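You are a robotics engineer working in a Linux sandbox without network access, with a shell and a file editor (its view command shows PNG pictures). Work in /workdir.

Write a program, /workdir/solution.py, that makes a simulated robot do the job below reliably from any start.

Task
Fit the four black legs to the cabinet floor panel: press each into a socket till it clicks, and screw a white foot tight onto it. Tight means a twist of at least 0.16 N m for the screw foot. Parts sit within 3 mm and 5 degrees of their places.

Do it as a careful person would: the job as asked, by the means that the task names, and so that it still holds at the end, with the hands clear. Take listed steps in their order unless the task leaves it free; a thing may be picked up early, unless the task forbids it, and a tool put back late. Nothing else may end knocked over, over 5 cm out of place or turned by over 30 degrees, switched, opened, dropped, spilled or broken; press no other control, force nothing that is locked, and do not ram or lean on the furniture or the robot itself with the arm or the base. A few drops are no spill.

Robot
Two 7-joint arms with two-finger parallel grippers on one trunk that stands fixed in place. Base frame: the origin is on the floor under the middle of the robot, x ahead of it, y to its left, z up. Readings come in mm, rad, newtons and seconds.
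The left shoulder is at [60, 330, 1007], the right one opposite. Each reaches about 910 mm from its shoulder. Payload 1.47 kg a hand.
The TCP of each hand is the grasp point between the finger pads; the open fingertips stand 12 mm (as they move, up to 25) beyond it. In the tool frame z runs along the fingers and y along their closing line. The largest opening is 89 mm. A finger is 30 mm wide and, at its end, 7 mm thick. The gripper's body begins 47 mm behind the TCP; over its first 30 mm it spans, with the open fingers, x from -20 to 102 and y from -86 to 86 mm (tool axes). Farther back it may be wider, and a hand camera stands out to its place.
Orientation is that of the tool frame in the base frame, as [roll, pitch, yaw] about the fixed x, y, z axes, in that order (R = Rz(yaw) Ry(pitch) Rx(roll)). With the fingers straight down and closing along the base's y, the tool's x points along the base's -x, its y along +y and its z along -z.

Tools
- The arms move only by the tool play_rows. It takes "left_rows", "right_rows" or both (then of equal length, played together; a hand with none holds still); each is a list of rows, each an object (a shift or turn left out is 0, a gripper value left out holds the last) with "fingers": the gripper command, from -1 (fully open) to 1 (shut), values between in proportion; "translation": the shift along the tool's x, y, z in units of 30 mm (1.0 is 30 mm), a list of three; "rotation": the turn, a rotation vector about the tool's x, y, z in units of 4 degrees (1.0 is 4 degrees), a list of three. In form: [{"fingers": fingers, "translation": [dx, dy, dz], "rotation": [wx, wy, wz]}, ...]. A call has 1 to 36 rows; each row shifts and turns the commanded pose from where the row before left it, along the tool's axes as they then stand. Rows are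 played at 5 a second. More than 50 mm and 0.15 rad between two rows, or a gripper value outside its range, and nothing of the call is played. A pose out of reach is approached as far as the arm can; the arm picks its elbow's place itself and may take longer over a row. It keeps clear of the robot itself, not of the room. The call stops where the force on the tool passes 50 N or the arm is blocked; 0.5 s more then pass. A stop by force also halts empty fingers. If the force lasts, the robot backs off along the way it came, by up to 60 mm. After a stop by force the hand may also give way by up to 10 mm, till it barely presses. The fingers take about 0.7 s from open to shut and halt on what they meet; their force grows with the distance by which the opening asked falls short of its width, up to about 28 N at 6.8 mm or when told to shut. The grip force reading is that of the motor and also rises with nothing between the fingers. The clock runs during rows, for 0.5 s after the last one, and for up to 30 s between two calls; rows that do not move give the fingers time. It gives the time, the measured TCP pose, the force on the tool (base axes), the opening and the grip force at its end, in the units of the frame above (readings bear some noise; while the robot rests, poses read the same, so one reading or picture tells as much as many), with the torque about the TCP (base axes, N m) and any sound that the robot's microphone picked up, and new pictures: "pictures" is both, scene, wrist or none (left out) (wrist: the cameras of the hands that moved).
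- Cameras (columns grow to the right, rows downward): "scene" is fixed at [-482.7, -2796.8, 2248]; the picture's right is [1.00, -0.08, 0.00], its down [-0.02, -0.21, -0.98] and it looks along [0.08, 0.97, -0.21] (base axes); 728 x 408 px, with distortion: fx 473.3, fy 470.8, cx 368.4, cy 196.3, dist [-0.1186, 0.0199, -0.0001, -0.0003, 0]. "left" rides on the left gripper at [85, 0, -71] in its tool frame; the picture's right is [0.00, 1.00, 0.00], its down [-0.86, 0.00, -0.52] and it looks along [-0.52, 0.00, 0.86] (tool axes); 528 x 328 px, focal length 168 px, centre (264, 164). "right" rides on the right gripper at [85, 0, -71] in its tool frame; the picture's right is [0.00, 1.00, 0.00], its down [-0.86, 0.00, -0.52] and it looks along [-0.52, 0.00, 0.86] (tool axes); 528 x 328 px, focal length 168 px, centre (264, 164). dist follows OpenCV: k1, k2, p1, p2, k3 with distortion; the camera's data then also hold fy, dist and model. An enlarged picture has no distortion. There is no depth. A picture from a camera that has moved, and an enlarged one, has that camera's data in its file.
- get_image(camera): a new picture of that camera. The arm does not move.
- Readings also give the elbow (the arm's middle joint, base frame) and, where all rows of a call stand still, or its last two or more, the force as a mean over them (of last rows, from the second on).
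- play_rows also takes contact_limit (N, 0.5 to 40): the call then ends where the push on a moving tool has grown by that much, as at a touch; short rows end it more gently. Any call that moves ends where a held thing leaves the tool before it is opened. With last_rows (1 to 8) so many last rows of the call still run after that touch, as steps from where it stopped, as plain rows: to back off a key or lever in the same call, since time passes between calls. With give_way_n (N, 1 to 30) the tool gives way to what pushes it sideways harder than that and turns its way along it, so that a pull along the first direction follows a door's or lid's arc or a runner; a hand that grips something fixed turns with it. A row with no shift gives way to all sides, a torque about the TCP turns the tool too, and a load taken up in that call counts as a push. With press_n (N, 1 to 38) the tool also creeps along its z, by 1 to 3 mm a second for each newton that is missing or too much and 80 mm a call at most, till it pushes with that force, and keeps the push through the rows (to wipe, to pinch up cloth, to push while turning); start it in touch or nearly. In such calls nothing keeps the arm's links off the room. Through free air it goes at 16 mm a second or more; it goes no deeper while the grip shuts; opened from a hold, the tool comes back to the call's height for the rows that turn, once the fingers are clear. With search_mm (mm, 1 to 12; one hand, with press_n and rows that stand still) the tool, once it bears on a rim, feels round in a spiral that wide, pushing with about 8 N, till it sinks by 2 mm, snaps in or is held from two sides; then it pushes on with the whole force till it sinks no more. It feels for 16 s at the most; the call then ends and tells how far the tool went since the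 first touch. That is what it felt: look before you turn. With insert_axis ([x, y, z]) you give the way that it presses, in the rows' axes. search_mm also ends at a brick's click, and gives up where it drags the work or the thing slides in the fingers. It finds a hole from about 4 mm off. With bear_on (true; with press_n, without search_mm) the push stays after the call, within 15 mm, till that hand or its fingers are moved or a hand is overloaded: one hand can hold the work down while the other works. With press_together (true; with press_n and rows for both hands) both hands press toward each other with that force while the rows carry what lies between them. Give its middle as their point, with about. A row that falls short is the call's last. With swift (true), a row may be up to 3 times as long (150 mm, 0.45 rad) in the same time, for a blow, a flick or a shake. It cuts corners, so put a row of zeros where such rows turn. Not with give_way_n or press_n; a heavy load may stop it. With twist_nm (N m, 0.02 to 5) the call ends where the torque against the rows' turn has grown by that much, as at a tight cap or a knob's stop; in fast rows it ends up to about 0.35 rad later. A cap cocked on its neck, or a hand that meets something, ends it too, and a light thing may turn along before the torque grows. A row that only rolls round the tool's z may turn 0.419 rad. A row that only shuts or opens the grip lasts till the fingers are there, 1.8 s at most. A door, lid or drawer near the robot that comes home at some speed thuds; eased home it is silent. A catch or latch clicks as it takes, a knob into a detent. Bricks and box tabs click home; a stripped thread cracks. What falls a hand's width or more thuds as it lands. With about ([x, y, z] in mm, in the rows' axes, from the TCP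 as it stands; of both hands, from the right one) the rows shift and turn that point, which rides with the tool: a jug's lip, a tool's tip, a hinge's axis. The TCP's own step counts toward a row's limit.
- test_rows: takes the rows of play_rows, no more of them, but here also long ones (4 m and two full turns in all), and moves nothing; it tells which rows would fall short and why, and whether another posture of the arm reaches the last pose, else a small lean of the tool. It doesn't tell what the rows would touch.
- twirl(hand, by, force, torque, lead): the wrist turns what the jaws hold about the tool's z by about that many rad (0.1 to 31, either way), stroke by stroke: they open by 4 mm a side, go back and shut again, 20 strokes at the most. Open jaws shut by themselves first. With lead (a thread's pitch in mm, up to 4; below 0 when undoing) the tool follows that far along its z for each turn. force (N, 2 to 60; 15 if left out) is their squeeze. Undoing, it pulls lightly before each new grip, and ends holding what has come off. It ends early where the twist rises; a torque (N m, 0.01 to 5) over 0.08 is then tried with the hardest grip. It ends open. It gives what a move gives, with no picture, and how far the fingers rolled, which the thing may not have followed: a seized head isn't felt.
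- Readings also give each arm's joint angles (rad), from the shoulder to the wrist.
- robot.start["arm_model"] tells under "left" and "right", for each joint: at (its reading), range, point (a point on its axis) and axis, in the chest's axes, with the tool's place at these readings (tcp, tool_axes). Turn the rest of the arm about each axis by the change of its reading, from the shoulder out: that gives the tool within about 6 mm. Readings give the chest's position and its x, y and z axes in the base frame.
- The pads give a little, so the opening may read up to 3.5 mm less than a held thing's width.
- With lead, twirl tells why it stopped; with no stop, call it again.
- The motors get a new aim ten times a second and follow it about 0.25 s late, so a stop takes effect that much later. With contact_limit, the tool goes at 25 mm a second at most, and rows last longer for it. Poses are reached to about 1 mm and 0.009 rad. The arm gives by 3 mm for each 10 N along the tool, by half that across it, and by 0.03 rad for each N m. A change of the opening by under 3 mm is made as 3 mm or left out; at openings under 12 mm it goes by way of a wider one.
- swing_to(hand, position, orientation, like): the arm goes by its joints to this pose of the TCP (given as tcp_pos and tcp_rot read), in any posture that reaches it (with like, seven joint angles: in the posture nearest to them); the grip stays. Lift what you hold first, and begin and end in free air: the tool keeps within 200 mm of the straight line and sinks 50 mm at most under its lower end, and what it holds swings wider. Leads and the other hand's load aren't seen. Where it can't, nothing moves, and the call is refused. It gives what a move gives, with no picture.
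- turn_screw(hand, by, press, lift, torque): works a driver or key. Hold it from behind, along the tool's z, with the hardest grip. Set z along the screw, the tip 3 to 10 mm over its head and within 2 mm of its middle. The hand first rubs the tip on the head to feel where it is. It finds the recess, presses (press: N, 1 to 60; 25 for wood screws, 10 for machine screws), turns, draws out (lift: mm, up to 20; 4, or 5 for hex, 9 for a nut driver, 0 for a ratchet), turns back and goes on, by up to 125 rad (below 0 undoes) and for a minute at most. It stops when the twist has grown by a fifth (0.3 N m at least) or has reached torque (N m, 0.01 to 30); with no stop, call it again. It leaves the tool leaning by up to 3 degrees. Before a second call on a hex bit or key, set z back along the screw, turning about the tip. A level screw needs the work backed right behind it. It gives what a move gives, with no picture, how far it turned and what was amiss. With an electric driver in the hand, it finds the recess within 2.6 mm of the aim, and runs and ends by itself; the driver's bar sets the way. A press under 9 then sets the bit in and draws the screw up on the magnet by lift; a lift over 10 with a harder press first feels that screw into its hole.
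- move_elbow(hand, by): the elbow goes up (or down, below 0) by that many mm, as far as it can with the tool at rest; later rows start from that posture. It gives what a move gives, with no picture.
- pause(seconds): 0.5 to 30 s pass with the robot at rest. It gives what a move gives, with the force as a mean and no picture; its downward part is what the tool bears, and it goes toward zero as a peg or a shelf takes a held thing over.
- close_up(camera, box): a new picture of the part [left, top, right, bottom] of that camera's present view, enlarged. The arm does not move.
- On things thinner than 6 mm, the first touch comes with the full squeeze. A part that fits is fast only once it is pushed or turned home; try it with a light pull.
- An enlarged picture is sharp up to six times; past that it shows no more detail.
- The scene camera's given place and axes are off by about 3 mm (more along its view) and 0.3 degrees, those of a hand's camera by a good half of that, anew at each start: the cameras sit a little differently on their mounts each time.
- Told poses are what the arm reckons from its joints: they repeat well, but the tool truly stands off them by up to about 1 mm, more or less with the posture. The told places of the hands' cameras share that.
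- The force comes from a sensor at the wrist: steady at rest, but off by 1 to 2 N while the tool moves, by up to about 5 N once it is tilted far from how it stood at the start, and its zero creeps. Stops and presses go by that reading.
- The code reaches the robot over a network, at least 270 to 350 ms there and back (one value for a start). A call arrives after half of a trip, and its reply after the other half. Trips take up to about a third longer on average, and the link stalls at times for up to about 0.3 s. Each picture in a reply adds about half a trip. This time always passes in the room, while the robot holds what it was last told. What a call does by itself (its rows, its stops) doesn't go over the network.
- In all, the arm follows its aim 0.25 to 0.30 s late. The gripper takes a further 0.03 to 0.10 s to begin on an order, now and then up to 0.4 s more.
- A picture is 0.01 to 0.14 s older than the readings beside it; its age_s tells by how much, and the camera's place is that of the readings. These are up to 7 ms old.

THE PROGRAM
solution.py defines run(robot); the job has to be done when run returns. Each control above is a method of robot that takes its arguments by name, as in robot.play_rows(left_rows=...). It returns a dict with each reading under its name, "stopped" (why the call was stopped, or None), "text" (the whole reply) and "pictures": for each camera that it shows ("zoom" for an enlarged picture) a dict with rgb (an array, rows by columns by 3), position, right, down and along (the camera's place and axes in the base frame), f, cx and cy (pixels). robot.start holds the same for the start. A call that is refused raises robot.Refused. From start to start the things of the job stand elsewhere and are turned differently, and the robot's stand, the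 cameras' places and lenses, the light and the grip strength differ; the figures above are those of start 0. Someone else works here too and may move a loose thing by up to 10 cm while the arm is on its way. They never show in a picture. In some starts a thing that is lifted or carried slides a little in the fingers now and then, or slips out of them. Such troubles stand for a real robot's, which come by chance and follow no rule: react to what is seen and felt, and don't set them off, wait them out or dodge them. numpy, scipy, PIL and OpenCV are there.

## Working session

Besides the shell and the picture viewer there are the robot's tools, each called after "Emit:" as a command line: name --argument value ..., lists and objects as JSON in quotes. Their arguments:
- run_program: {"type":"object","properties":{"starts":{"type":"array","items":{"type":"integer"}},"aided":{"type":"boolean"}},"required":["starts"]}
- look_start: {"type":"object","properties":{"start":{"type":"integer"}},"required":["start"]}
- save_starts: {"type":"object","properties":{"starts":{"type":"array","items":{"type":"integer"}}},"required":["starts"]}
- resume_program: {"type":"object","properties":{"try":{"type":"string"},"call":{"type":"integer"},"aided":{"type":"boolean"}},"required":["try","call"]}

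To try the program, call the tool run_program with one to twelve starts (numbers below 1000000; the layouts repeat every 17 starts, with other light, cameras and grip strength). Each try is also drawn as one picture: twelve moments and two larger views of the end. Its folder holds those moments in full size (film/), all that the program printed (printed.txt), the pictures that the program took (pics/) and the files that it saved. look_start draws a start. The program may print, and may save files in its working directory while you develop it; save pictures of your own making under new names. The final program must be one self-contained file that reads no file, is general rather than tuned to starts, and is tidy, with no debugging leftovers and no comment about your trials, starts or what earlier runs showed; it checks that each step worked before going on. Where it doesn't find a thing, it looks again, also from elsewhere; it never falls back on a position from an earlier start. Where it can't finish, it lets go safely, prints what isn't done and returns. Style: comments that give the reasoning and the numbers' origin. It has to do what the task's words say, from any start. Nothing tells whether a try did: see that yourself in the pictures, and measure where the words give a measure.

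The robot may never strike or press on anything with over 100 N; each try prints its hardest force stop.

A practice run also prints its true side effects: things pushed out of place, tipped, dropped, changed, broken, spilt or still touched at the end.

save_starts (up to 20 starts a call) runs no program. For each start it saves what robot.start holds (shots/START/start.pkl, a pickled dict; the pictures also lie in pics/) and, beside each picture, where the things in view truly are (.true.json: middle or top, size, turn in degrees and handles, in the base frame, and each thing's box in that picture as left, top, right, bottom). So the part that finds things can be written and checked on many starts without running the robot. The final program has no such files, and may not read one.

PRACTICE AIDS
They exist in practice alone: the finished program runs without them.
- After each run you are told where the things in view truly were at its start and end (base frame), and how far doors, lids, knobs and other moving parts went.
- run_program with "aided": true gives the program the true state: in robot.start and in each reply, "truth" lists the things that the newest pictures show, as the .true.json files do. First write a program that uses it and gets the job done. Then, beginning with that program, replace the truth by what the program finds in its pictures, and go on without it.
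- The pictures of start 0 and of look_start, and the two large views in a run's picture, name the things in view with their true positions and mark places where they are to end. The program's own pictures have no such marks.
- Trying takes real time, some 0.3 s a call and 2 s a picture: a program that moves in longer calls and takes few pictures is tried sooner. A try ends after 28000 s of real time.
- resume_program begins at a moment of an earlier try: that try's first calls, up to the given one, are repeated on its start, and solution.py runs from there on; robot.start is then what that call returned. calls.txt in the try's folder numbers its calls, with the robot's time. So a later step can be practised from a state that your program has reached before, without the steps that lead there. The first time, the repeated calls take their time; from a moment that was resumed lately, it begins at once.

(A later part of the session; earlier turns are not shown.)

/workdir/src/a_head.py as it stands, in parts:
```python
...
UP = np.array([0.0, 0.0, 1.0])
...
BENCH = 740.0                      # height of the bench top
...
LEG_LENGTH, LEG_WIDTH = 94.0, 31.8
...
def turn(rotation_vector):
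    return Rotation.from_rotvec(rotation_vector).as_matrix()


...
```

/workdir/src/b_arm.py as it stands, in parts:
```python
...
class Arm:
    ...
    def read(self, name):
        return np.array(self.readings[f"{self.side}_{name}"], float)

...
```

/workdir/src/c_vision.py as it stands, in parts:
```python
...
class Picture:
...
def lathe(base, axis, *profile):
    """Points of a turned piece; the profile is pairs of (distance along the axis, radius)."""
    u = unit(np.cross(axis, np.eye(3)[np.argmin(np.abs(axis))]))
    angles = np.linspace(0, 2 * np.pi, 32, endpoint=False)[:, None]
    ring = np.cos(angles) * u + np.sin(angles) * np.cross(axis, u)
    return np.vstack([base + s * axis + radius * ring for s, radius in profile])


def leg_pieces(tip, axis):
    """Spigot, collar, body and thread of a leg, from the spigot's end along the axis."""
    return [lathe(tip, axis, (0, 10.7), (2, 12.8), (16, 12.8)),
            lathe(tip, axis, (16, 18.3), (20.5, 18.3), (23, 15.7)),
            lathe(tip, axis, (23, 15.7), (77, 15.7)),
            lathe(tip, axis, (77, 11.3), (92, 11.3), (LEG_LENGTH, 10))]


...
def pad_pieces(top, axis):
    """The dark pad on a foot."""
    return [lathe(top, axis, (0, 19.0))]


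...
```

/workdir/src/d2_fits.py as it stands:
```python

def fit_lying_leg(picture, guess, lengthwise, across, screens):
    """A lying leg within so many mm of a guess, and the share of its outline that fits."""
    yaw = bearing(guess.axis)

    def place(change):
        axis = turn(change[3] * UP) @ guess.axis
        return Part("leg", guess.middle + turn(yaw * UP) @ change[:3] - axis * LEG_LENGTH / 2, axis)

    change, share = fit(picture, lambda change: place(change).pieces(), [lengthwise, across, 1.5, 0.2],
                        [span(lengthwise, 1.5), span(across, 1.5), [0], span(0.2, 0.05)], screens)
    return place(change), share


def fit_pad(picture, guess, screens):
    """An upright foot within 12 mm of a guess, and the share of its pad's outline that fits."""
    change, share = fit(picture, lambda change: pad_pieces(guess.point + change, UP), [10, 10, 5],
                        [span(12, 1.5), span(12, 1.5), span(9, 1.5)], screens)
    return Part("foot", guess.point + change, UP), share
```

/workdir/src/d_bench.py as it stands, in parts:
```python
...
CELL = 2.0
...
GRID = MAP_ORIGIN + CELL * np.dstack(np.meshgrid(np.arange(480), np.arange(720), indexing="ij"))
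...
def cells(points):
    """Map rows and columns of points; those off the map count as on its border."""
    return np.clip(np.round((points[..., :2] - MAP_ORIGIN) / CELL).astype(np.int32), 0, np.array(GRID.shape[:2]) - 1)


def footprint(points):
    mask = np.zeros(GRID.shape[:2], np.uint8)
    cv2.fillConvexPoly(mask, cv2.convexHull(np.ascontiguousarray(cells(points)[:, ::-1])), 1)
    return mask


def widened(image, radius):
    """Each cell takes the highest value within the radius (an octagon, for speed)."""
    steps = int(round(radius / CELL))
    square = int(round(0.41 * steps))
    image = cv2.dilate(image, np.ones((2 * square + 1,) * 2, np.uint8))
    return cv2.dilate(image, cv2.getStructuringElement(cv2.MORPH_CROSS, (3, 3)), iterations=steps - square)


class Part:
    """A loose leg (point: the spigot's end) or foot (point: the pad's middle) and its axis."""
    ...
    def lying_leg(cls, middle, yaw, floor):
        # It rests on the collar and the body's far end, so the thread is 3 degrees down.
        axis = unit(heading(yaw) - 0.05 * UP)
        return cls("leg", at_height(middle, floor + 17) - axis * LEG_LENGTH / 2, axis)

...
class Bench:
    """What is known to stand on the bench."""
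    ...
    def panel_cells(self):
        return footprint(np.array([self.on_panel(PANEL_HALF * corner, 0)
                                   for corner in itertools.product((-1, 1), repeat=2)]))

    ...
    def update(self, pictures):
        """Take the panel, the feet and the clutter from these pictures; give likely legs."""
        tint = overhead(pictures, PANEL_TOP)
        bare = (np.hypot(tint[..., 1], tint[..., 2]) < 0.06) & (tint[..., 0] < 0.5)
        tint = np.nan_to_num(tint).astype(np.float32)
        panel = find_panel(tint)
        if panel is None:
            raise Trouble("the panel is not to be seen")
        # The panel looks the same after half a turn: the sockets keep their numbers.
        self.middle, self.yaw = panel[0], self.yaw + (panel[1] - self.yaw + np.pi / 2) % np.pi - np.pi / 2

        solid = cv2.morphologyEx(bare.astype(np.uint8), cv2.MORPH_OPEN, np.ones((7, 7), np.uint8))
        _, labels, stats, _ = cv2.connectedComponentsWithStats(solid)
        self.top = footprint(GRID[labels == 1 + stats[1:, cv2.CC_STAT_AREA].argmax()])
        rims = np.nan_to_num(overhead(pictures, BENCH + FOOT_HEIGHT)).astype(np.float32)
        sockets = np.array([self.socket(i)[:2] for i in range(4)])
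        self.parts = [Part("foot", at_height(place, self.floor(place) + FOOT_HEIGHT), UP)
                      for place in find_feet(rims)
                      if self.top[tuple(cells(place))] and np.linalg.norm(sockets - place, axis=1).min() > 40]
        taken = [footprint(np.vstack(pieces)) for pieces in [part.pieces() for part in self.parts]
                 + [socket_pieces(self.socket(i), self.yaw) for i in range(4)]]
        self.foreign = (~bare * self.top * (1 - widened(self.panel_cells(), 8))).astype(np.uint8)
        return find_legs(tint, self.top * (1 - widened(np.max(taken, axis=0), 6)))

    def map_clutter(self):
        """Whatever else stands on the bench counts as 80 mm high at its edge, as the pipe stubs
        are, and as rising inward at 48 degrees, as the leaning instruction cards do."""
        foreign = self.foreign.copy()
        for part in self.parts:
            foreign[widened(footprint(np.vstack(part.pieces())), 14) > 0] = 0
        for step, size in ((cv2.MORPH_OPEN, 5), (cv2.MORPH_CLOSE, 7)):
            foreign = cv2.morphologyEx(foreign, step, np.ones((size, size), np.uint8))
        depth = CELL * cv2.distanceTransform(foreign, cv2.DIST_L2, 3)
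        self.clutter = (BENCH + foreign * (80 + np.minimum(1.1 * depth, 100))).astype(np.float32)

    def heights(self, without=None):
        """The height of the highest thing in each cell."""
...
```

```bash
cd /workdir; cat src/e_job.py
```

```text
# ---------------------------------------------------------------------------------------------
# Grasps
# ---------------------------------------------------------------------------------------------

OPENINGS = {"leg": 44.0, "foot": 61.0}      # 6 mm a side more than the part
WIDTHS = {"leg": LEG_WIDTH, "foot": FOOT_WIDTH}
HOVER = 55.0                                # from this high the open fingers clear a lying part
SLANT = np.radians(45)                      # halfway, so one grasp serves a leg lying and upright
AZIMUTHS = np.radians(np.arange(0, 360, 10))


def leg_grasp(leg, slant, roll, flip):
    """Tool pose on a lying leg's body: the fingers point to the spigot at this slant to the axis,
    rolled about it, with the camera on the spigot's side (flip 1) or the thread's (-1)."""
    down = turn(leg.axis * roll) @ unit(leg.axis * leg.axis[2] - UP)
    rot = frame(down * np.sin(slant) - leg.axis * np.cos(slant),
                -flip * (down * np.cos(slant) + leg.axis * np.sin(slant)))
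    # The fingers go as deep as leaves their lowest corner 3 mm over the surface, 17 under the axis.
    half = OPENINGS["leg"] / 2 + 7
    drop = -(box([-15, 15], [-half, half], [fingertip(LEG_WIDTH)]) @ rot[2]).min()
    return leg.point + 52 * leg.axis + rot[:, 2] * (drop - 14) / rot[2, 2], rot


def foot_grasp(top, azimuth, lean):
    """Tool pose with the pads on an upright foot's rim, whose middle is 4.5 mm under its top."""
    rot = leaning(azimuth, lean)
    return top - 4.5 * UP - 8 * rot[:, 2], rot


def holding(held, point, axis, closing):
    """Tool pose that puts the held part's point and axis there, the fingers closing that way."""
    rot = frame(axis, closing) @ frame(held.axis, np.array([0, 1.0, 0])).T
    return point - rot @ held.point, rot


def upright(held, point):
    """All the tool poses, round the vertical, that hold the part upright at this point."""
    return [holding(held, point, UP, heading(azimuth)) for azimuth in AZIMUTHS]


# ---------------------------------------------------------------------------------------------
# The job
# ---------------------------------------------------------------------------------------------

EMPTY, STANDING, CLICKED, LOOSE, TIGHT = range(5)       # how far the work at a socket has come
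TOPS = [BOSS_TOP, LEG_TOP + 1, LEG_TOP, FOOT_LOOSE, FOOT_TIGHT]


class Job:
    def __init__(self, robot):
        self.bench = Bench()
        readings = dict(robot.start)
        self.arms = [Arm(robot, side, readings, self.bench) for side in ("left", "right")]
        self.state = [EMPTY] * 4
        self.surveys = 0
        self.stale = True       # whether the map of the bench has to be made anew

    def reach(self, index, state):
        self.state[index], self.bench.tops[index] = state, TOPS[state]

    def nearest(self, point):
        return sorted(self.arms, key=lambda arm: np.linalg.norm(arm.chain.shoulder - point))

    def park(self, arm):
        """High and out to its own side, clear of the work and of the other arm."""
        side = np.sign(arm.chain.shoulder[1])
        if not arm.parked:
            arm.travel(np.array([380, 520 * side, BENCH + 340]), leaning(0.5 * side, LOOK_LEAN))
            arm.parked = True

    def use(self, arm):
        for other in self.arms:
            if other is not arm:
                self.park(other)
        arm.parked = False
        return arm

    # --- Looking ---

    def survey(self):
        """Map the bench from eight places 390 mm over it, from other places each time."""
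        shift = 35 * heading(2.4 * self.surveys) * (self.surveys > 0)
        self.surveys += 1
        pictures, rot = [], leaning(0, LOOK_LEAN)
        for arm in self.arms[::-1]:
            side = np.sign(arm.chain.shoulder[1])
            self.use(arm)
            for x, y in ((490, 340), (755, 340), (755, 105), (490, 105)):
                arm.travel(np.array([x, side * y, BENCH + 390]) + shift - rot @ CAMERA, rot)
                pictures.append(arm.picture())
        likely = self.bench.update(pictures)
        self.bench.map_clutter()
        legs = []
        for place, yaw in likely[:8]:
            if len(legs) < self.state.count(EMPTY):
                leg = self.inspect_leg(place, yaw)
                if leg and all(np.linalg.norm(leg.middle - other.middle) > 25 for other in legs):
                    legs.append(leg)
        self.bench.parts += legs
        self.bench.map_clutter()
        self.stale = False

    def inspect_leg(self, place, yaw):
        """Look closely at a likely leg. Its collar tells which end is the spigot."""
        guesses = [Part.lying_leg(place, yaw + flip, self.bench.floor(place)) for flip in (0, np.pi)]
        arm = self.use(self.arms[0] if place[1] > -150 else self.arms[1])
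        try:
            arm.look_at(guesses[0].middle, 290)
        except Trouble:
            return None
        picture = arm.close_up(np.vstack(guesses[0].pieces()), 35)
        # Legs that lie end to end blur into one bar in the map, hence the long search lengthwise.
        leg, share = max((fit_lying_leg(picture, guess, 32, 10, arm.screens()) for guess in guesses),
                         key=lambda result: result[1])
        return leg if share > 0.6 else None

    def sight(self, arm, part):
        """Bring a loose part's pose up to date from where the hand stands."""
        picture = arm.close_up(np.vstack(part.pieces()), 15)
        if part.kind == "leg":
            seen, share = fit_lying_leg(picture, part, 10, 10, arm.screens())
        else:
            seen, share = fit_pad(picture, part, arm.screens())
        if share < 0.65:
            raise Trouble(f"the {part.kind} is no longer at {np.round(part.middle)}")
        part.point, part.axis = at_height(seen.point, part.point[2]), seen.axis

    def sight_socket(self, arm, index):
        """The middle of a socket's plate, with the leg in it if there should be one.

        Its depth comes from its size. So the camera's own error of a mm or two shifts it just as
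        it shifts the part in the hand, and drops out of the way from one to the other.
        """
        guess, with_leg = self.bench.socket(index), self.state[index] > EMPTY

        def model(change):
            middle = guess + change[:3]
            return (socket_pieces(middle, self.bench.yaw + change[3])
                    + (leg_pieces(middle + (LEG_SEAT - PLATE_TOP) * UP, UP) if with_leg else []))

        picture = arm.close_up(np.vstack(model(np.zeros(4))), 15)
        change, share = fit(picture, model, [10, 10, 2, 0.1],
                            [span(12, 1.5), span(12, 1.5), span(3, 1.5), span(0.12, 0.06)], arm.screens())
        if share < 0.55:
            raise Trouble(f"the socket is no longer at {np.round(guess)}")
        self.bench.yaw += change[3]
        self.bench.middle = self.bench.middle + (guess + change[:3] - self.bench.socket(index))[:2]
        return guess + change[:3]

    def sight_held(self, arm):
        """Find how the part sits in the fingers now; it may have slid or turned between the pads."""
        pos, rot = arm.pose()
        guess = arm.held.moved(pos, rot)
        # Of a leg, the end that stands out of the fingers is what shows and what matters.
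        shape = (lambda point, axis: leg_pieces(point, axis)[:3]) if guess.kind == "leg" else pad_pieces
        pivot = guess.middle if guess.kind == "leg" else guess.point - 4.5 * guess.axis

        def place(change):
            tip = turn(rot[:, 1] * change[3])
            return pivot + rot @ change[:3] + tip @ (guess.point - pivot), tip @ guess.axis

        picture = arm.close_up(np.vstack(shape(guess.point, guess.axis)), 10)
        change, share = fit(picture, lambda change: shape(*place(change)), [6, 1.5, 6, 0.15],
                            [span(9, 1.5), span(1.5, 1.5), span(9, 1.5), span(0.24, 0.06)],
                            finger_pieces(pos, rot, arm.opening))
        if share < 0.55:
            raise Trouble(f"the {guess.kind} has shifted too far in the fingers")
        arm.held = Part(guess.kind, *place(change)).seen_from(pos, rot)

    # --- Picking up and putting down ---

    def pick(self, arm, part, grasp):
        """Take a loose part; grasp(part) gives the tool's pose."""
        self.use(arm).grip(OPENINGS[part.kind])
        pos, rot = grasp(part)
        # The fingers come down in their own plane, so that a rolled hand straddles the part too.
        back = unit(UP - rot[:, 1] * rot[2, 1])
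        arm.travel(pos + HOVER * back, rot)
        self.sight(arm, part)
        pos, rot = grasp(part)
        arm.move(pos + (HOVER - 10) * back, rot)
        arm.feel(pos)
        width = arm.grip(0)
        if abs(width - WIDTHS[part.kind]) > 3:
            arm.grip(OPENINGS[part.kind])
            raise Trouble(f"the fingers closed to {width} mm on the {part.kind}")
        self.bench.parts.remove(part)
        held = part.seen_from(*arm.pose())
        # The pads have centred it between them.
        arm.held = Part(part.kind, held.point * [1, 0, 1], unit(held.axis * [1, 0, 1]))
        arm.move(pos + 25 * back, step=15)

    def check_hold(self, arm):
        if abs(arm.read("grip_width") - WIDTHS[arm.held.kind]) > 4:
            raise Trouble(f"the {arm.held.kind} has slipped from its place in the fingers")

    def release(self, arm):
        arm.grip(OPENINGS[arm.held.kind] + 3)
        arm.held = None

    def free_spots(self, radius):
        """Bare places near the robot, well inside the bench's edges."""
        free = (widened(self.bench.heights(), radius) <= BENCH) & (widened(1 - self.bench.top, 90) == 0)
        spots = box(np.arange(360, 680, 40), np.arange(-400, 480, 40), [BENCH])
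        return [spot for spot in spots if free[tuple(cells(spot))]]

    def resting_places(self, arm, held):
        """Where and how the arm could put a held part down: (cost, part, tool pose), best first.
        A leg is laid so that it can be taken at a slant."""
        if held.kind == "leg":
            parts = [Part.lying_leg(spot, yaw, BENCH) for spot in self.free_spots(70) for yaw in AZIMUTHS[::3]]
            poses = [holding(held, leg.point, leg.axis, np.cross(leg.axis, UP) * side)
                     for side in (-1, 1) for leg in parts]
        else:
            parts = [Part("foot", spot + FOOT_HEIGHT * UP, UP) for spot in self.free_spots(55)]
            poses = [holding(held, foot.point, UP, heading(azimuth)) for azimuth in AZIMUTHS[::6] for foot in parts]
        if not parts:
            return []
        gap, cost = arm.rate(poses, OPENINGS[held.kind], HOVER)
        if held.kind == "leg":
            next_gap, next_cost = arm.rate([leg_grasp(leg, SLANT, 0, 1) for leg in parts], OPENINGS["leg"], HOVER)
            gap, cost = np.minimum(gap, np.tile(next_gap, 2)), cost + np.tile(next_cost, 2)
        return [(cost[i], parts[i % len(parts)], poses[i]) for i in np.argsort(cost) if gap[i] >= 0]

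    def put_down(self, arm):
        places = self.resting_places(arm, arm.held)
        if not places:
            raise Trouble(f"there is no room to put the {arm.held.kind} down")
        _, part, (pos, rot) = places[0]
        arm.travel(pos + 25 * UP, rot)
        self.check_hold(arm)
        arm.move(pos - UP, step=3, contact_limit=4)
        self.release(arm)
        self.bench.parts.append(part)

    # --- Legs ---

    def leg_options(self, arm, leg, slants, rolls):
        """Grasps on a leg as (cost, clearance, grasp), the best first."""
        grasps = [functools.partial(leg_grasp, slant=slant, roll=roll, flip=flip)
                  for slant in slants for roll in rolls for flip in (1, -1)]
        poses = [grasp(leg) for grasp in grasps]
        gap, cost = arm.rate(poses, OPENINGS["leg"], HOVER + 15, without=leg)
        cost += [6 * abs(grasp.keywords["roll"]) for grasp in grasps]
        return [(cost[i], gap[i], grasps[i]) for i in np.argsort(cost)]

    def fetch_leg(self, index):
        """End with a leg held at a slant by an arm that can stand it in this socket."""
        seat = at_height(self.bench.socket(index), LEG_SEAT)
        for _ in range(3):
            legs = [part for part in self.bench.parts if part.kind == "leg"]
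            if not legs:
                raise Trouble("no loose leg is to be seen")
            direct, others = [], []
            for leg, arm in itertools.product(legs, self.arms):
                held = leg.seen_from(*leg_grasp(leg, SLANT, 0, 1))
                if arm.rate(upright(held, seat), OPENINGS["leg"], 45)[0].max() >= 0:
                    direct += [(cost, arm, leg, grasp) for cost, gap, grasp
                               in self.leg_options(arm, leg, [SLANT], np.radians([-8, 0, 8])) if gap >= 0]
            if direct:
                _, arm, leg, grasp = min(direct, key=lambda option: option[0])
                self.pick(arm, leg, grasp)
                return arm
            # None lies so that the wrist can get behind it: take one any way, and lay it better.
            for leg, arm in itertools.product(legs, self.arms):
                others += [(cost + abs(grasp.keywords["slant"] - np.pi / 2) - min(gap, 0), arm, leg, grasp)
                           for cost, gap, grasp in self.leg_options(
                               arm, leg, np.radians(np.arange(45, 136, 15)), np.radians([-20, -10, 0, 10, 20]))
                           if gap > -20]
            if not others:
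                raise Trouble("no leg can be reached")
            _, arm, leg, grasp = min(others, key=lambda option: option[0])
            self.pick(arm, leg, grasp)
            self.put_down(arm)
        raise Trouble("no leg could be laid within reach")

    def set_on(self, arm, index, start, end, force):
        """Lower the held part's point over a socket from height start to end, which it reaches
        freely only if it is centred; on a miss, look again."""
        goal = at_height(self.bench.socket(index), end)
        pos, rot = arm.choose(upright(arm.held, goal), OPENINGS[arm.held.kind], start - end + 25,
                              without=index)
        arm.travel(pos + (start - end + 22) * UP, rot)
        for _ in range(3):
            self.check_hold(arm)
            self.sight_held(arm)
            plate = self.sight_socket(arm, index)
            pos, rot = holding(arm.held, plate + (end - PLATE_TOP) * UP, UP, arm.rot[:, 1])
            arm.feel(pos + (start - end + 4) * UP, rot)
            arm.move(pos - UP, step=2, contact_limit=force)
            self.check_hold(arm)
            if arm.pose()[0][2] - pos[2] < (start - end) / 2:
                return
            arm.move(pos + (start - end + 22) * UP, step=15)
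        raise Trouble(f"the {arm.held.kind} does not go into its place")

    def stand_leg(self, index):
        arm = self.fetch_leg(index)
        arm.heard = ""
        self.set_on(arm, index, BOSS_TOP, LEG_SEAT + 1, 10)
        self.release(arm)
        self.reach(index, CLICKED if "snap" in arm.heard else STANDING)

    def press_leg(self, index):
        """Push on the leg's end with the shut fingertips till it clicks; a grip on its sides
        would slip at about 33 N."""
        top = at_height(self.bench.socket(index), LEG_TOP + 1)
        arm = self.use(next((arm for arm in self.arms if not arm.parked), self.arms[0]))
        edge, leans = np.array([-15, 0, fingertip(0)]), np.radians([15, 25, 35, 45])
        rots = [leaning(azimuth, lean) for lean in leans for azimuth in AZIMUTHS]
        pos, rot = arm.choose([(top - rot @ edge, rot) for rot in rots], 0, 30,
                              3 * np.repeat(leans, len(AZIMUTHS)), without=index)
        arm.travel(pos + 25 * UP, rot)
        arm.grip(0)
        pos = at_height(self.sight_socket(arm, index), top[2]) - rot @ edge
        arm.feel(pos + 6 * UP)
        rest, arm.heard = arm.read("force"), ""
        arm.move(pos - 4 * UP, step=2, contact_limit=3)
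        for _ in range(30):
            push = arm.read("force") - rest
            # Push fits take 45 N at the most, and the arm stops at 50.
            if "snap" in arm.heard or push[2] > 46 or arm.pose()[0][2] < pos[2] - 10:
                break
            # The arm bends sideways as it pushes and would drag the loose panel; it gives 0.3 mm
            # to the newton, so yielding that much keeps the push straight.
            if arm.move(arm.pos + at_height(0.3 * push, -np.clip((47 - push[2]) / 3.3, 0.5, 2.5))):
                break
        arm.move(at_height(arm.pose()[0], pos[2] + 25), step=10)
        if "snap" not in arm.heard:
            raise Trouble("the leg did not click")
        self.reach(index, CLICKED)

    # --- Feet ---

    def seat_foot(self, index):
        """Take a foot and drop it onto the leg's thread, leaning the hand no more than reach needs."""
        top, options = at_height(self.bench.socket(index), FOOT_LOOSE), []
        for arm, lean in itertools.product(self.arms, np.radians([0, 10, 20, 30, 40])):
            gap, strain = arm.rate([foot_grasp(top, azimuth, lean) for azimuth in AZIMUTHS],
                                   OPENINGS["foot"], 35, without=index)
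            if gap.max() < 0:
                continue
            grasps = [functools.partial(lambda foot, a, b: foot_grasp(foot.point, a, b), a=azimuth, b=lean)
                      for azimuth in AZIMUTHS]
            for foot in (part for part in self.bench.parts if part.kind == "foot"):
                room, cost = arm.rate([grasp(foot) for grasp in grasps], OPENINGS["foot"], HOVER + 15, without=foot)
                cost += strain[gap >= 0].min() + 3 * lean - np.minimum(room, 0)
                options += [(cost[i], arm, foot, grasps[i]) for i in np.flatnonzero(room > -20)]
        if not options:
            raise Trouble("no loose foot is to be seen within reach")
        _, arm, foot, grasp = min(options, key=lambda option: option[0])
        self.pick(arm, foot, grasp)
        self.set_on(arm, index, LEG_TOP + FOOT_HEIGHT, FOOT_LOOSE, 6)
        self.release(arm)
        self.reach(index, LOOSE)

    def plan_strokes(self, index):
        """The arm, lean, first azimuth and length of the longest strokes in easy reach."""
        top = at_height(self.bench.socket(index), FOOT_TIGHT)
        for half, lean, arm in itertools.product(np.radians([70, 55, 40, 25]), np.radians([0, 10, 20, 30]),
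                                                 self.nearest(top)):
            poses = [foot_grasp(top, arm.outward(top) + a, lean) for a in np.linspace(-half, half, 7)]
            if arm.rate(poses, OPENINGS["foot"], 15, without=index)[0].min() >= 0:
                return arm, lean, arm.outward(top) + half, 2 * half
        raise Trouble("the foot cannot be reached for screwing")

    def screw_foot(self, index):
        arm, lean, first, length = self.plan_strokes(index)
        self.use(arm).grip(OPENINGS["foot"])
        foot = Part("foot", at_height(self.bench.socket(index), FOOT_LOOSE - 3), UP)
        pos, rot = foot_grasp(foot.point, first - length / 2, lean)
        arm.travel(pos + 47 * UP, rot)
        seen, share = fit_pad(arm.close_up(np.vstack(foot.pieces()), 15), foot, arm.screens())
        if share < 0.65:
            raise Trouble("the foot is no longer on its leg")
        top, azimuth = seen.point, first - length / 2
        arm.feel(*foot_grasp(top, azimuth, lean))

        def arc(by, step, lead):
            """Poses of a clockwise turn about the leg that sinks by lead mm a turn."""
            return [foot_grasp(top - UP * lead * a / (2 * np.pi), azimuth - a, lean)
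                    for a in np.linspace(0, by, 1 + int(np.ceil(abs(by) / step)))[1:]]

        turned, tight, seated = 0.0, 0, False
        while tight < 2:
            if turned > 30:
                raise Trouble("the foot turns without getting tight")
            if first - azimuth > length - 0.5 or not turned:
                arm.grip(OPENINGS["foot"])
                if arm.play(arc(azimuth - first, 0.125, 0)):
                    raise Trouble("the hand was stopped on its way round the foot")
                azimuth = first
                if abs(arm.grip(0) - FOOT_WIDTH) > 3:
                    raise Trouble("the fingers missed the foot's rim")
            by = length - (first - azimuth)
            stopped = arm.play(arc(min(by, 0.7), 0.035, 0) if seated else arc(by, 0.125, PITCH),
                               twist_nm=0.25 if seated else 0.1)
            now = bearing(arm.rot[:, 1]) + np.pi / 2
            step = (azimuth - now + np.pi) % (2 * np.pi) - np.pi
            turned, azimuth = turned + step, azimuth - step
            if not seated:
                top = top - UP * PITCH * step / (2 * np.pi)
            if stopped:
                tight += seated
                seated = True
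        arm.grip(OPENINGS["foot"])
        self.reach(index, TIGHT)

    # --- The whole ---

    def recover(self):
        """Put down or let go what is held, so that the bench can be looked over again."""
        self.stale = True
        for arm in self.arms:
            arm.pos, arm.rot = arm.pose()
            if arm.held and arm.read("grip_width") > 15:
                self.put_down(arm)
            elif arm.held:
                self.release(arm)

    def work(self):
        """The order is that of the instruction card: far legs, near legs, far feet, near feet."""
        steps = {EMPTY: self.stand_leg, STANDING: self.press_leg, CLICKED: self.seat_foot, LOOSE: self.screw_foot}
        for goal, index in itertools.product((CLICKED, TIGHT), range(4)):
            failures = 0
            while self.state[index] < goal and failures < 5:
                try:
                    if self.stale:
                        self.recover()
                        self.survey()
                    steps[self.state[index]](index)
                except Trouble as trouble:
                    print(f"Socket {index + 1}: {trouble}.")
                    failures += 1
                    self.stale = True
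            if self.state[index] < goal:
                return


def run(robot):
    job = Job(robot)
    job.work()
    for arm in job.arms:
        job.park(arm)
    print("states", job.state)
```

```bash
cd /workdir; cat t_fit.py; echo ------; cat src/g1.py; echo -----; head -c 600 dev/st.py; echo; echo ----; cat mont.py; echo ----; cat t_dim.py | head -60; ls data; ls runs/017_start16 runs/017_start16/pics | head -60
```

```text
import pickle,sys,time
src=''.join(open('src/'+f).read() for f in('a_head.py','b_arm.py','c_vision.py')); exec(src)
np.set_printoptions(precision=2,suppress=True,linewidth=170)
rng=np.random.default_rng(0)
def lying(c,yaw):
    ax=heading(yaw)*np.cos(.05)-UP*np.sin(.05); return leg_pieces(c-47*ax,ax)
def draw(P,pieces,name=None):
    w,n=outline(P,pieces,np.zeros(P.rgb.shape[:2],'f4'),3); im=(255*(P.rgb[:,:,::-1]/255)**.6).astype('u1').copy()
    for u,v in w@P.project(np.vstack(pieces)): im[int(round(v)),int(round(u))]=(0,0,255)
    return im
if __name__=='__main__':
  L=[];F=[];ims=[];t0=time.time()
  for s in range(17):
    g=pickle.load(open(f'data/g{s}.pkl','rb'))
    for z in g['look']:
        t=z['of']; P=Picture(z); c=np.array(t['centre']); c0=c+np.r_[rng.uniform(-8,8,2),0]
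        if t['name']=='cabinet leg':
            y=np.radians(t['yaw']); y0=y+rng.uniform(-.12,.12); r=[]
            for fl in(0,np.pi):
                m=lambda d:lying(c0+d[:3],y0+fl+d[3])
                d,q=fit(P,m,[15,15,1.5,.3],[span(14,1.5),span(14,1.5),[0],span(.2,.05)]); r.append((d,q))
                if fl==0: im=draw(P,m(d))
            L.append([s,*(c0+r[0][0][:3]-c),np.degrees(y0+r[0][0][3]-y),r[0][1],r[1][1]]); ims.append(im)
        else:
            c=at_height(c,772); c0=at_height(c0,772)
            m=lambda d:pad_pieces(c0+d,UP); d,q=fit(P,m,[15,15,10],[span(14,1.5),span(14,1.5),[0]]); F.append([s,*(c0+d-c),q])
  L=np.array(L);F=np.array(F); print(time.time()-t0)
  print(L.mean(0),L.std(0),np.abs(L).max(0),L.min(0),sep='\n'); o=np.argsort(L[:,5]-L[:,6]); print(L[o[:6]])
  print(F.mean(0),F.std(0),np.abs(F).max(0),F.min(0),sep='\n')
  o=list(o[:3])+list(np.argsort(L[:,5])[:3]); cv2.imwrite('pics/m.png',np.vstack([np.hstack([ims[i] for i in o[k:k+3]]) for k in(0,3)]))
------
import pickle
np.set_printoptions(precision=2,suppress=True,linewidth=170)
class Flat:
    def height(s,p,w,without=None): return np.full(p.shape[:-1],820.)
def run(robot):
    rd=dict(robot.start); B=Flat()
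    A={s:Arm(robot,s,rd,B) for s in('left','right')}
    T={}; out={'survey':[],'look':[]}
    def note():
        for t in rd.get('truth',[]): T[(t['name'],tuple(t['centre']))]=t
    def go(a,p,R):
        a.travel(p,R); q=a.chain.solve(p[None],R[None])
    def park(a):
        sg=1 if a.side=='left' else -1
        go(a,np.array([380,sg*520,1080.]),leaning(sg*.5,np.radians(14)))
    for a in A.values(): a.grip(16)
    park(A['right'])
    for s,sts in (('left',[(480,90),(740,90),(740,330),(480,330)]),('right',[(480,-110),(740,-110),(740,-350),(480,-350)])):
        a=A[s]
        for x,y in sts:
            R=leaning(0,np.radians(14)); p=np.array([x,y,BENCH+390])-R@CAMERA
            go(a,p,R); out['survey'].append(a.picture()); note()
        park(a)
    out['truth']=list(T.values())
    for s,name in (('left','cabinet leg'),('right','screw foot')):
        a=A[s]
        for t in [t for t in out['truth'] if t['name']==name][:4]:
            c=np.array(t['centre'])
            P,R=a.aims(c,290,np.radians([0,10,20,30]),[0])
            q,g=a.feasible(P,R,16); i=np.argmax(g>0)
            go(a,P[i],R[i]); z=a.close_up(c[None],80); z['truth']=rd['truth']; z['of']=t; out['look'].append(z)
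        park(a)
    pickle.dump(out,open('g.pkl','wb'))
-----
START=b'\x80\x04\x95[\x07\x00\x00\x00\x00\x00\x00}\x94(\x8c\tarm_model\x94}\x94(\x8c\x04left\x94}\x94(\x8c\x02at\x94]\x94(G?\xe6\x91\xbcU\x86DRG\xbf\xc8\x8d:\xe6\x85\xdbwG\xbf\xcc\xd7I\'\x91>\x81G@\x001\xfd\xde\xbd\x90\x19G\xbf\xa7\x0e,\x12\xad\x81\xaeG?\xf4\xdb\x810\x16HAG\xc0\x05,\xa0<K\t\xeae\x8c\x05range\x94]\x94(]\x94(G\xc0\x08oD\x91)\x88\x90G@\x08oD\x91)\x88\x90e]\x94(G\xc0\x002V\xff\xc1\x15\xdfG@\x00y\xd5\xe4\xa3\x83\'e]\x94(G\xc0\x08oD\x91)\x88\x90G@\x08oD\x91)\x88\x90e]\x94(G\xbf\xaa\xce\xee\x0f<\xb3\xe5G@\tE\xbc\x01\xa3n/e]\x94(G\xc0\x08oD\x91)\x88\x90G@\x08oD\x91)\x88\x90e]\x94(G\xb
----
import sys,cv2,numpy as np,os
# usage: mont.py dir cols scale names...
d,cols,sc=sys.argv[1],int(sys.argv[2]),float(sys.argv[3])
ims=[]
for n in sys.argv[4:]:
    g=1
    if n.endswith('+'): n=n[:-1]; g=.55
    im=cv2.imread(os.path.join(d,n if n.endswith('.png') else n+'.png'))
    im=(255*(im/255.)**g).astype(np.uint8)
    im=cv2.resize(im,(int(528*sc),int(328*sc)),interpolation=cv2.INTER_AREA if sc<1 else cv2.INTER_CUBIC)
    cv2.putText(im,n,(3,12),0,.42,(0,255,255),1); ims.append(im)
while len(ims)%cols: ims.append(np.zeros_like(ims[0]))
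cv2.imwrite('/workdir/pics/m.png',np.vstack([np.hstack(ims[i:i+cols]) for i in range(0,len(ims),cols)]))
----
import pickle,sys,time
src=''.join(open('src/'+f).read() for f in('a_head.py','b_arm.py','c_vision.py','d_bench.py','d2_fits.py','e_job.py')); exec(src)
np.set_printoptions(precision=2,suppress=True,linewidth=170)
R=[];D=[];PD=[];SD=[]; W={}
for s in range(17):
    g=pickle.load(open(f'data/g{s}.pkl','rb')); B=Bench(); likely=B.update([Picture(p) for p in g['survey']]); legs=[]
    rank=[]
    for z in g['look']:
        t=z['of']; P=Picture(z); c=np.array(t['centre'])
        if t['name']=='cabinet leg':
            i=np.argmin([np.linalg.norm(p-c[:2]) for p,_ in likely]); p,y=likely[i]; rank.append(int(i))
            r=sorted((fit_lying_leg(P,Part.lying_leg(p,y+f,BENCH),32,10,[]) for f in(0,np.pi)),key=lambda r:-r[1]); leg=r[0][0]; legs.append(leg)
            R.append([s,*(leg.middle-c),r[0][1],r[1][1]])
            def m(d):
                tip=at_height(leg.middle,757)+np.r_[d[:2],0]; ax=turn(d[2]*UP)@leg.axis; tip=tip-47*ax
                return [lathe(tip,ax,(d[7],10.7+d[3]),(2+d[7],12.8+d[3]),(17,12.8+d[3])),lathe(tip,ax,(16+d[8],18.3+d[4]),(20.5+d[9],18.3+d[4]),(23+d[9],15.7+d[5])),lathe(tip,ax,(21,15.7+d[5]),(77+d[10],15.7+d[5])),lathe(tip,ax,(76,11.3+d[6]),(92-d[7],11.3+d[6]),(94-d[7],10+d[6]))]
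            d,q=fit(P,m,[3,3,.1]+[2]*8,[[0]]*11); D.append(d[3:])
        else:
            d,q=fit(P,lambda d:[lathe(at_height(c,772)+np.r_[d[:2],0],UP,(0,19+d[2]))],[3,3,2],[span(3,1),span(3,1),[0]]); PD.append(d[2])
    B.parts+=legs; B.map_clutter(); W[s]=B; print(s,rank,len(likely),len(B.parts),end=' | ')
R=np.array(R); print('\n',R.mean(0),R.std(0),np.abs(R).max(0),R.min(0),(R[:,4]-R[:,5]).min())
print('spigot r, collar r, body r, thread r, ends, collar s0, s1, body end',np.median(D,0),np.std(D,0)); print('pad',np.mean(PD),np.std(PD))
pickle.dump({s:B.__dict__|{'parts':[p.__dict__ for p in B.parts]} for s,B in W.items()},open('data/worlds.pkl','wb'))
ims=[np.clip((W[s].heights()-735)*1.5+W[s].top*40,0,255)[::-1,::-1][40:460,60:640] for s in (0,2,7,9,12,16)]
cv2.imwrite('pics/m.png',cv2.resize(np.vstack([np.hstack(ims[:3]),np.hstack(ims[3:])]).astype('u1'),None,fx=.75,fy=.75))
det.pkl
g0.pkl
g1.pkl
g10.pkl
g11.pkl
g12.pkl
g13.pkl
g14.pkl
g15.pkl
g16.pkl
g2.pkl
g3.pkl
g4.pkl
g5.pkl
g6.pkl
g7.pkl
g8.pkl
g9.pkl
worlds.pkl
runs/017_start16:
calls.txt
film
film.png
g.pkl
pics
printed.txt
solution.py

runs/017_start16/pics:
000_left.json
000_left.png
000_right.json
000_right.png
000_scene.json
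000_scene.png
009_left.json
009_left.png
012_left.json
012_left.png
014_left.json
014_left.png
017_left.json
017_left.png
021_right.json
021_right.png
023_right.json
023_right.png
026_right.json
026_right.png
028_right.json
028_right.png
032_zoom.json
032_zoom.png
035_zoom.json
035_zoom.png
037_zoom.json
037_zoom.png
040_zoom.json
040_zoom.png
044_zoom.json
044_zoom.png
047_zoom.json
047_zoom.png
049_zoom.json
049_zoom.png
052_zoom.json
052_zoom.png
```

View /workdir/runs/017_start16/film.png

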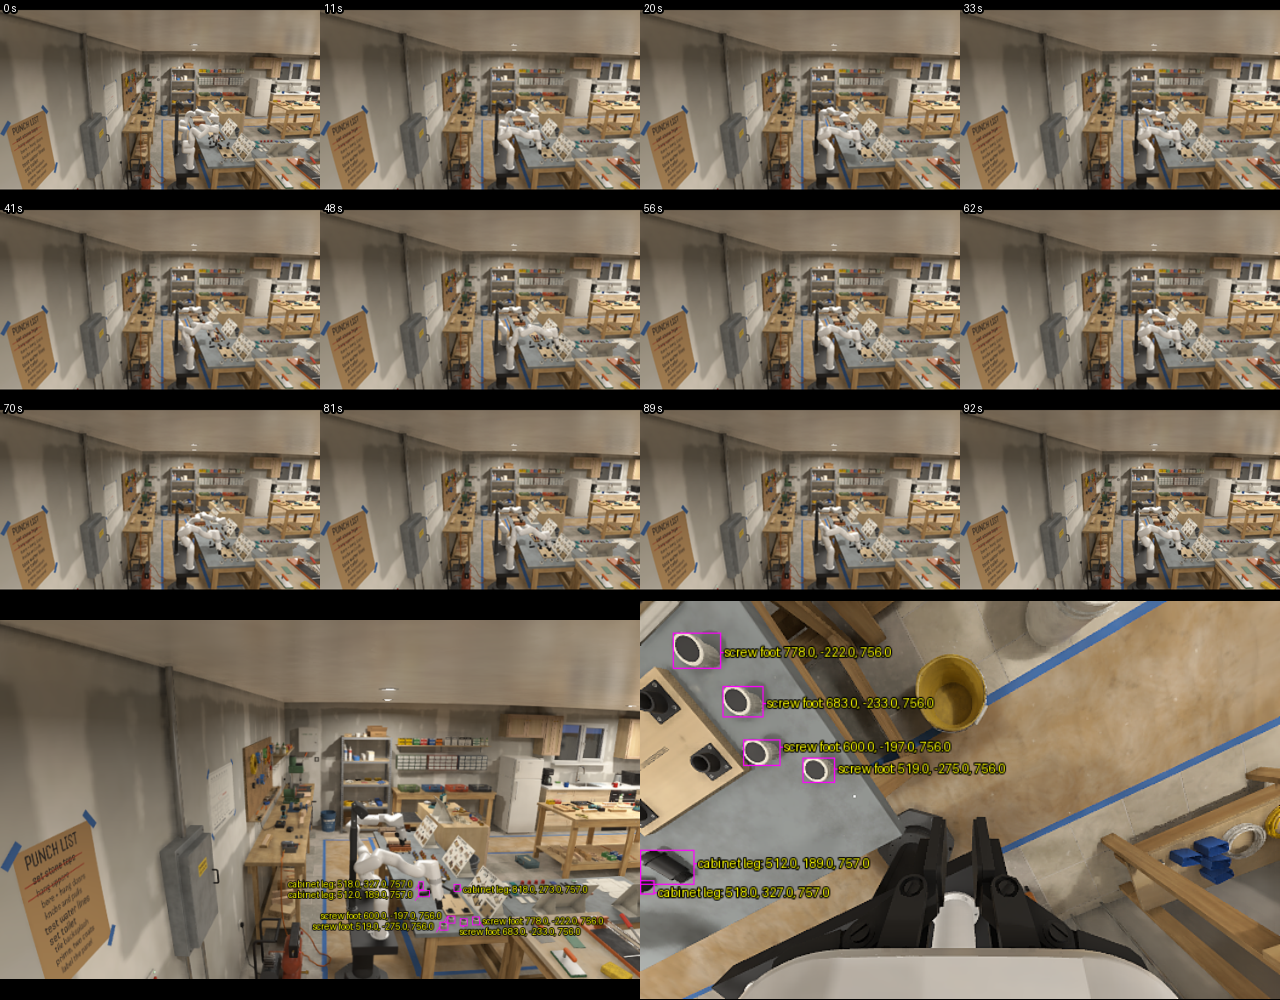

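```bash
cd /workdir; python3 mont.py runs/017_start16/pics 3 0.9 009_left 012_left 014_left 017_left 021_right 023_right 026_right 028_right; python3 - <<'E'
import pickle
g=pickle.load(open('data/g16.pkl','rb'))
seen=set()
for t in g['truth']:
    print(t)
E
```

```text
{'name': 'cabinet leg', 'centre': [512.0, 189.0, 757.0], 'size': [37.0, 37.0, 94.0], 'yaw': -169.0, 'tilt': 93, 'foot_top_z': [737.0, 778.0]}
{'name': 'cabinet leg', 'centre': [655.0, 232.0, 757.0], 'size': [37.0, 37.0, 94.0], 'yaw': -71.0, 'tilt': 93, 'foot_top_z': [737.0, 778.0]}
{'name': 'cabinet leg', 'centre': [518.0, 327.0, 757.0], 'size': [37.0, 37.0, 94.0], 'yaw': -112.0, 'tilt': 93, 'foot_top_z': [737.0, 778.0]}
{'name': 'cabinet leg', 'centre': [818.0, 273.0, 757.0], 'size': [37.0, 37.0, 94.0], 'yaw': -128.0, 'tilt': 93, 'foot_top_z': [737.0, 778.0]}
{'name': 'screw foot', 'centre': [600.0, -197.0, 756.0], 'size': [48.0, 48.0, 32.0], 'yaw': 3.0, 'tilt': 0, 'foot_top_z': [740.0, 772.0]}
{'name': 'screw foot', 'centre': [683.0, -233.0, 756.0], 'size': [48.0, 48.0, 32.0], 'yaw': -5.0, 'tilt': 0, 'foot_top_z': [740.0, 772.0]}
{'name': 'screw foot', 'centre': [778.0, -222.0, 756.0], 'size': [48.0, 48.0, 32.0], 'yaw': -69.0, 'tilt': 0, 'foot_top_z': [740.0, 772.0]}
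{'name': 'screw foot', 'centre': [519.0, -275.0, 756.0], 'size': [48.0, 48.0, 32.0], 'yaw': -148.0, 'tilt': 0, 'foot_top_z': [740.0, 772.0]}
{'name': 'cabinet floor panel', 'centre': [695.0, 15.0, 759.0], 'size': [305.0, 210.0, 38.0], 'yaw': -90.0, 'tilt': 0, 'foot_top_z': [740.0, 778.0]}
{'name': 'cabinet leg leaflet', 'centre': [938.0, -33.0, 873.0], 'size': [420.0, 193.0, 265.0], 'yaw': -87.0, 'tilt': 0, 'foot_top_z': [740.0, 1005.0]}
{'name': 'red pipe stub', 'centre': [680.0, 395.0, 780.0], 'size': [17.0, 17.0, 71.0], 'yaw': -90.0, 'tilt': 0, 'foot_top_z': [745.0, 816.0]}
{'name': 'blue pipe stub', 'centre': [630.0, 395.0, 780.0], 'size': [17.0, 17.0, 71.0], 'yaw': -90.0, 'tilt': 0, 'foot_top_z': [745.0, 816.0]}
{'name': 'pressure gauge', 'centre': [750.0, 405.0, 757.0], 'size': [42.0, 42.0, 35.0], 'yaw': -90.0, 'tilt': 0, 'foot_top_z': [740.0, 775.0]}
{'name': 'red pipe stub', 'centre': [680.0, 445.0, 780.0], 'size': [17.0, 17.0, 71.0], 'yaw': -90.0, 'tilt': 0, 'foot_top_z': [745.0, 816.0]}
{'name': 'blue pipe stub', 'centre': [630.0, 445.0, 780.0], 'size': [17.0, 17.0, 71.0], 'yaw': -90.0, 'tilt': 0, 'foot_top_z': [745.0, 816.0]}
{'name': 'red pipe stub', 'centre': [680.0, 495.0, 780.0], 'size': [17.0, 17.0, 71.0], 'yaw': -90.0, 'tilt': 0, 'foot_top_z': [745.0, 816.0]}
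{'name': 'blue pipe stub', 'centre': [630.0, 495.0, 780.0], 'size': [17.0, 17.0, 71.0], 'yaw': -90.0, 'tilt': 0, 'foot_top_z': [745.0, 816.0]}
{'name': 'pipe block', 'centre': [655.0, 445.0, 752.0], 'size': [144.0, 94.0, 25.0], 'yaw': -90.0, 'tilt': 0, 'foot_top_z': [740.0, 765.0]}
{'name': 'notched trowel', 'centre': [1050.0, -530.0, 894.0], 'size': [240.0, 100.0, 68.0], 'yaw': 95.0, 'tilt': 0, 'foot_top_z': [860.0, 928.0], 'handles': [[1050.0, -535.0, 914.0]]}
```

View /workdir/pics/m.png

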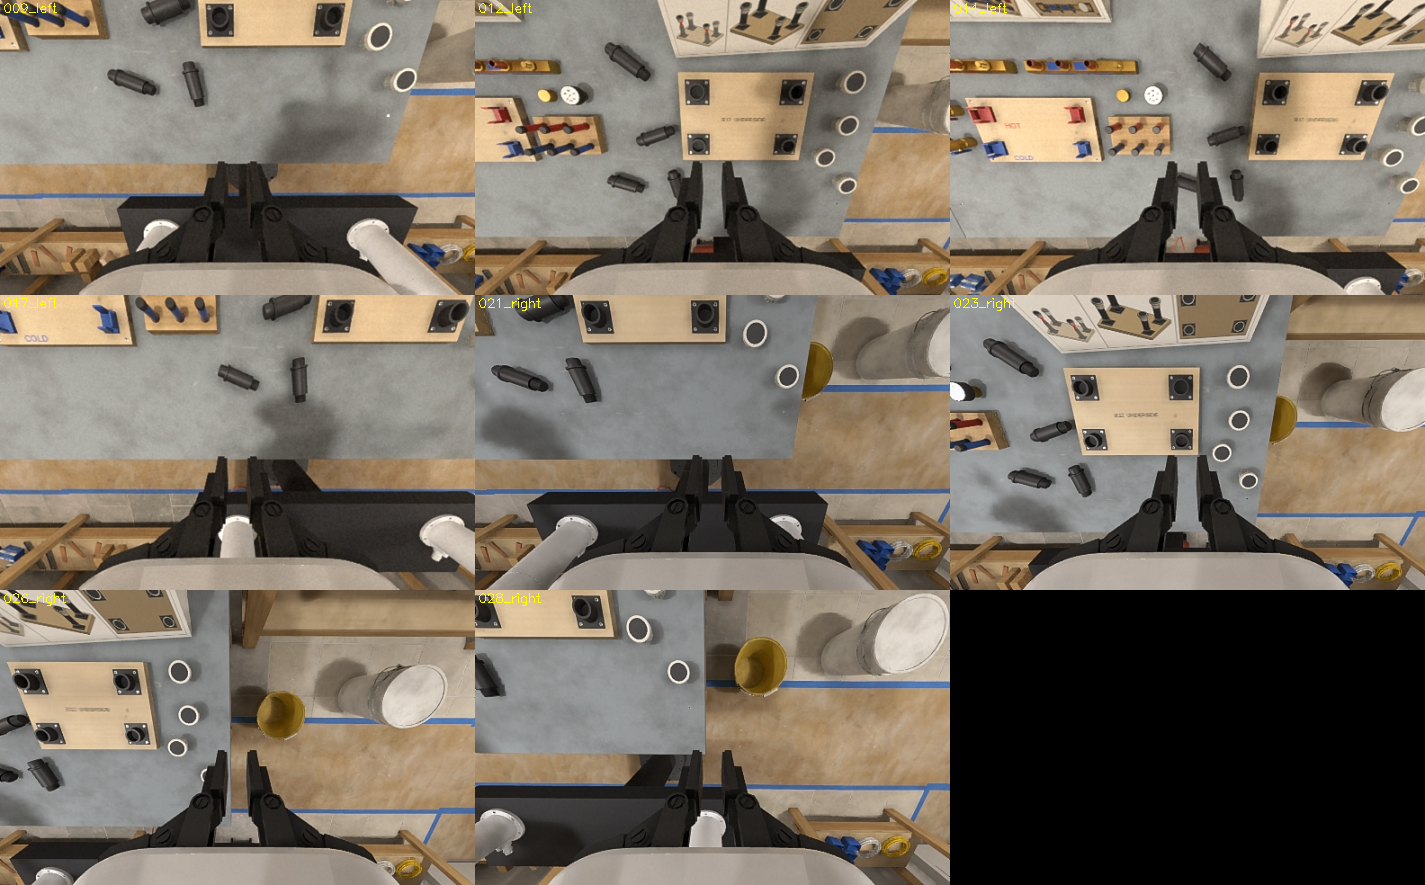

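```bash
cd /workdir; python3 - <<'E'
import re
def sub(f,a,b):
    s=open(f).read(); assert a in s,(f,a); open(f,'w').write(s.replace(a,b))
sub('src/c_vision.py','''lathe(tip, axis, (0, 10.7), (2, 12.8), (16, 12.8)),
            lathe(tip, axis, (16, 18.3), (20.5, 18.3), (23, 15.7)),
            lathe(tip, axis, (23, 15.7), (77, 15.7)),
            lathe(tip, axis, (77, 11.3), (92, 11.3), (LEG_LENGTH, 10))]''','''lathe(tip, axis, (0, 10.6), (2, 12.7), (16, 12.7)),
            lathe(tip, axis, (16, 18.25), (19.8, 18.25), (22.3, 15.7)),
            lathe(tip, axis, (22, 15.7), (76, 15.7)),
            lathe(tip, axis, (76, 11.8), (92, 11.8), (LEG_LENGTH, 10.5))]''')
sub('src/c_vision.py','(0, 19.0)','(0, 18.8)')
sub('src/d_bench.py','''        self.top = footprint(GRID[labels == 1 + stats[1:, cv2.CC_STAT_AREA].argmax()])
''','''        # The bench goes on behind the cards, beyond the map's far end.
        seen = GRID[labels == 1 + stats[1:, cv2.CC_STAT_AREA].argmax()]
        self.top = footprint(np.vstack([seen, seen + [1000, 0]]))
''')
sub('src/d_bench.py','''        self.foreign = (~bare * self.top * (1 - widened(self.panel_cells(), 8))).astype(np.uint8)
''','''        self.foreign = ~bare * (1 - widened(1 - self.top, 16)) * (1 - widened(self.panel_cells(), 8))
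''')
sub('src/d_bench.py','''        """Whatever else stands on the bench counts as 80 mm high at its edge, as the pipe stubs
        are, and as rising inward at 48 degrees, as the leaning instruction cards do."""''','''        """Whatever else stands on the bench counts as 80 mm high, as the pipe stubs are. What
        hides it up to the map's far end is an instruction card, which leans back at 55 degrees."""''')
sub('src/d_bench.py','''        for step, size in ((cv2.MORPH_OPEN, 5), (cv2.MORPH_CLOSE, 7)):
            foreign = cv2.morphologyEx(foreign, step, np.ones((size, size), np.uint8))
        depth = CELL * cv2.distanceTransform(foreign, cv2.DIST_L2, 3)
        self.clutter = (BENCH + foreign * (80 + np.minimum(1.1 * depth, 100))).astype(np.float32)
''','''        for step, size in ((cv2.MORPH_OPEN, 5), (cv2.MORPH_CLOSE, 15)):
            foreign = cv2.morphologyEx(foreign, step, np.ones((size, size), np.uint8))
        behind = CELL * np.minimum.accumulate(foreign[::-1])[::-1].cumsum(0)
        self.clutter = (BENCH + np.maximum(80 * foreign, np.minimum(1.43 * behind, 270))).astype(np.float32)
''')
E
cat > t_world.py <<'E'
import pickle,sys,time
src=''.join(open('src/'+f).read() for f in('a_head.py','b_arm.py','c_vision.py','d_bench.py','d2_fits.py','e_job.py')); exec(src)
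np.set_printoptions(precision=2,suppress=True,linewidth=170)
W={}; ims=[]
for s in range(17):
    g=pickle.load(open(f'data/g{s}.pkl','rb')); B=Bench(); likely=B.update([Picture(p) for p in g['survey']]); legs=[]
    for z in g['look']:
        t=z['of']; P=Picture(z); c=np.array(t['centre'])
        if t['name']=='cabinet leg':
            i=np.argmin([np.linalg.norm(p-c[:2]) for p,_ in likely]); p,y=likely[i]
            r=sorted((fit_lying_leg(P,Part.lying_leg(p,y+f,BENCH),32,10,[]) for f in(0,np.pi)),key=lambda r:-r[1]); legs.append(r[0][0])
    B.parts+=legs; B.map_clutter(); W[s]=B
    h=B.heights(); im=cv2.cvtColor(np.clip((h-735)*.8+B.top*40,0,255).astype('u1'),cv2.COLOR_GRAY2BGR)
    for t in g['truth']:
        if t['name'] in('cabinet leg','screw foot'): continue
        R=turn(np.radians(t['yaw'])*UP); c=np.array(t['centre']); sx,sy=np.array(t['size'][:2])/2
        pts=c+np.array([[-sx,-sy,0],[sx,-sy,0],[sx,sy,0],[-sx,sy,0]])@R.T
        cv2.polylines(im,[np.ascontiguousarray(cells(pts)[:,::-1])],True,(0,0,255))
    ims.append(im[::-1,::-1][0:460,60:600])
pickle.dump({s:B.__dict__|{'parts':[p.__dict__ for p in B.parts]} for s,B in W.items()},open('data/worlds.pkl','wb'))
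ims.append(0*ims[0])
cv2.imwrite('pics/m.png',cv2.resize(np.vstack([np.hstack(ims[k:k+6]) for k in(0,6,12)]),None,fx=.55,fy=.55,interpolation=cv2.INTER_AREA))
E
time python3 t_world.py
```

```text
real	0m52.500s
user	1m3.653s
sys	0m2.447s
```

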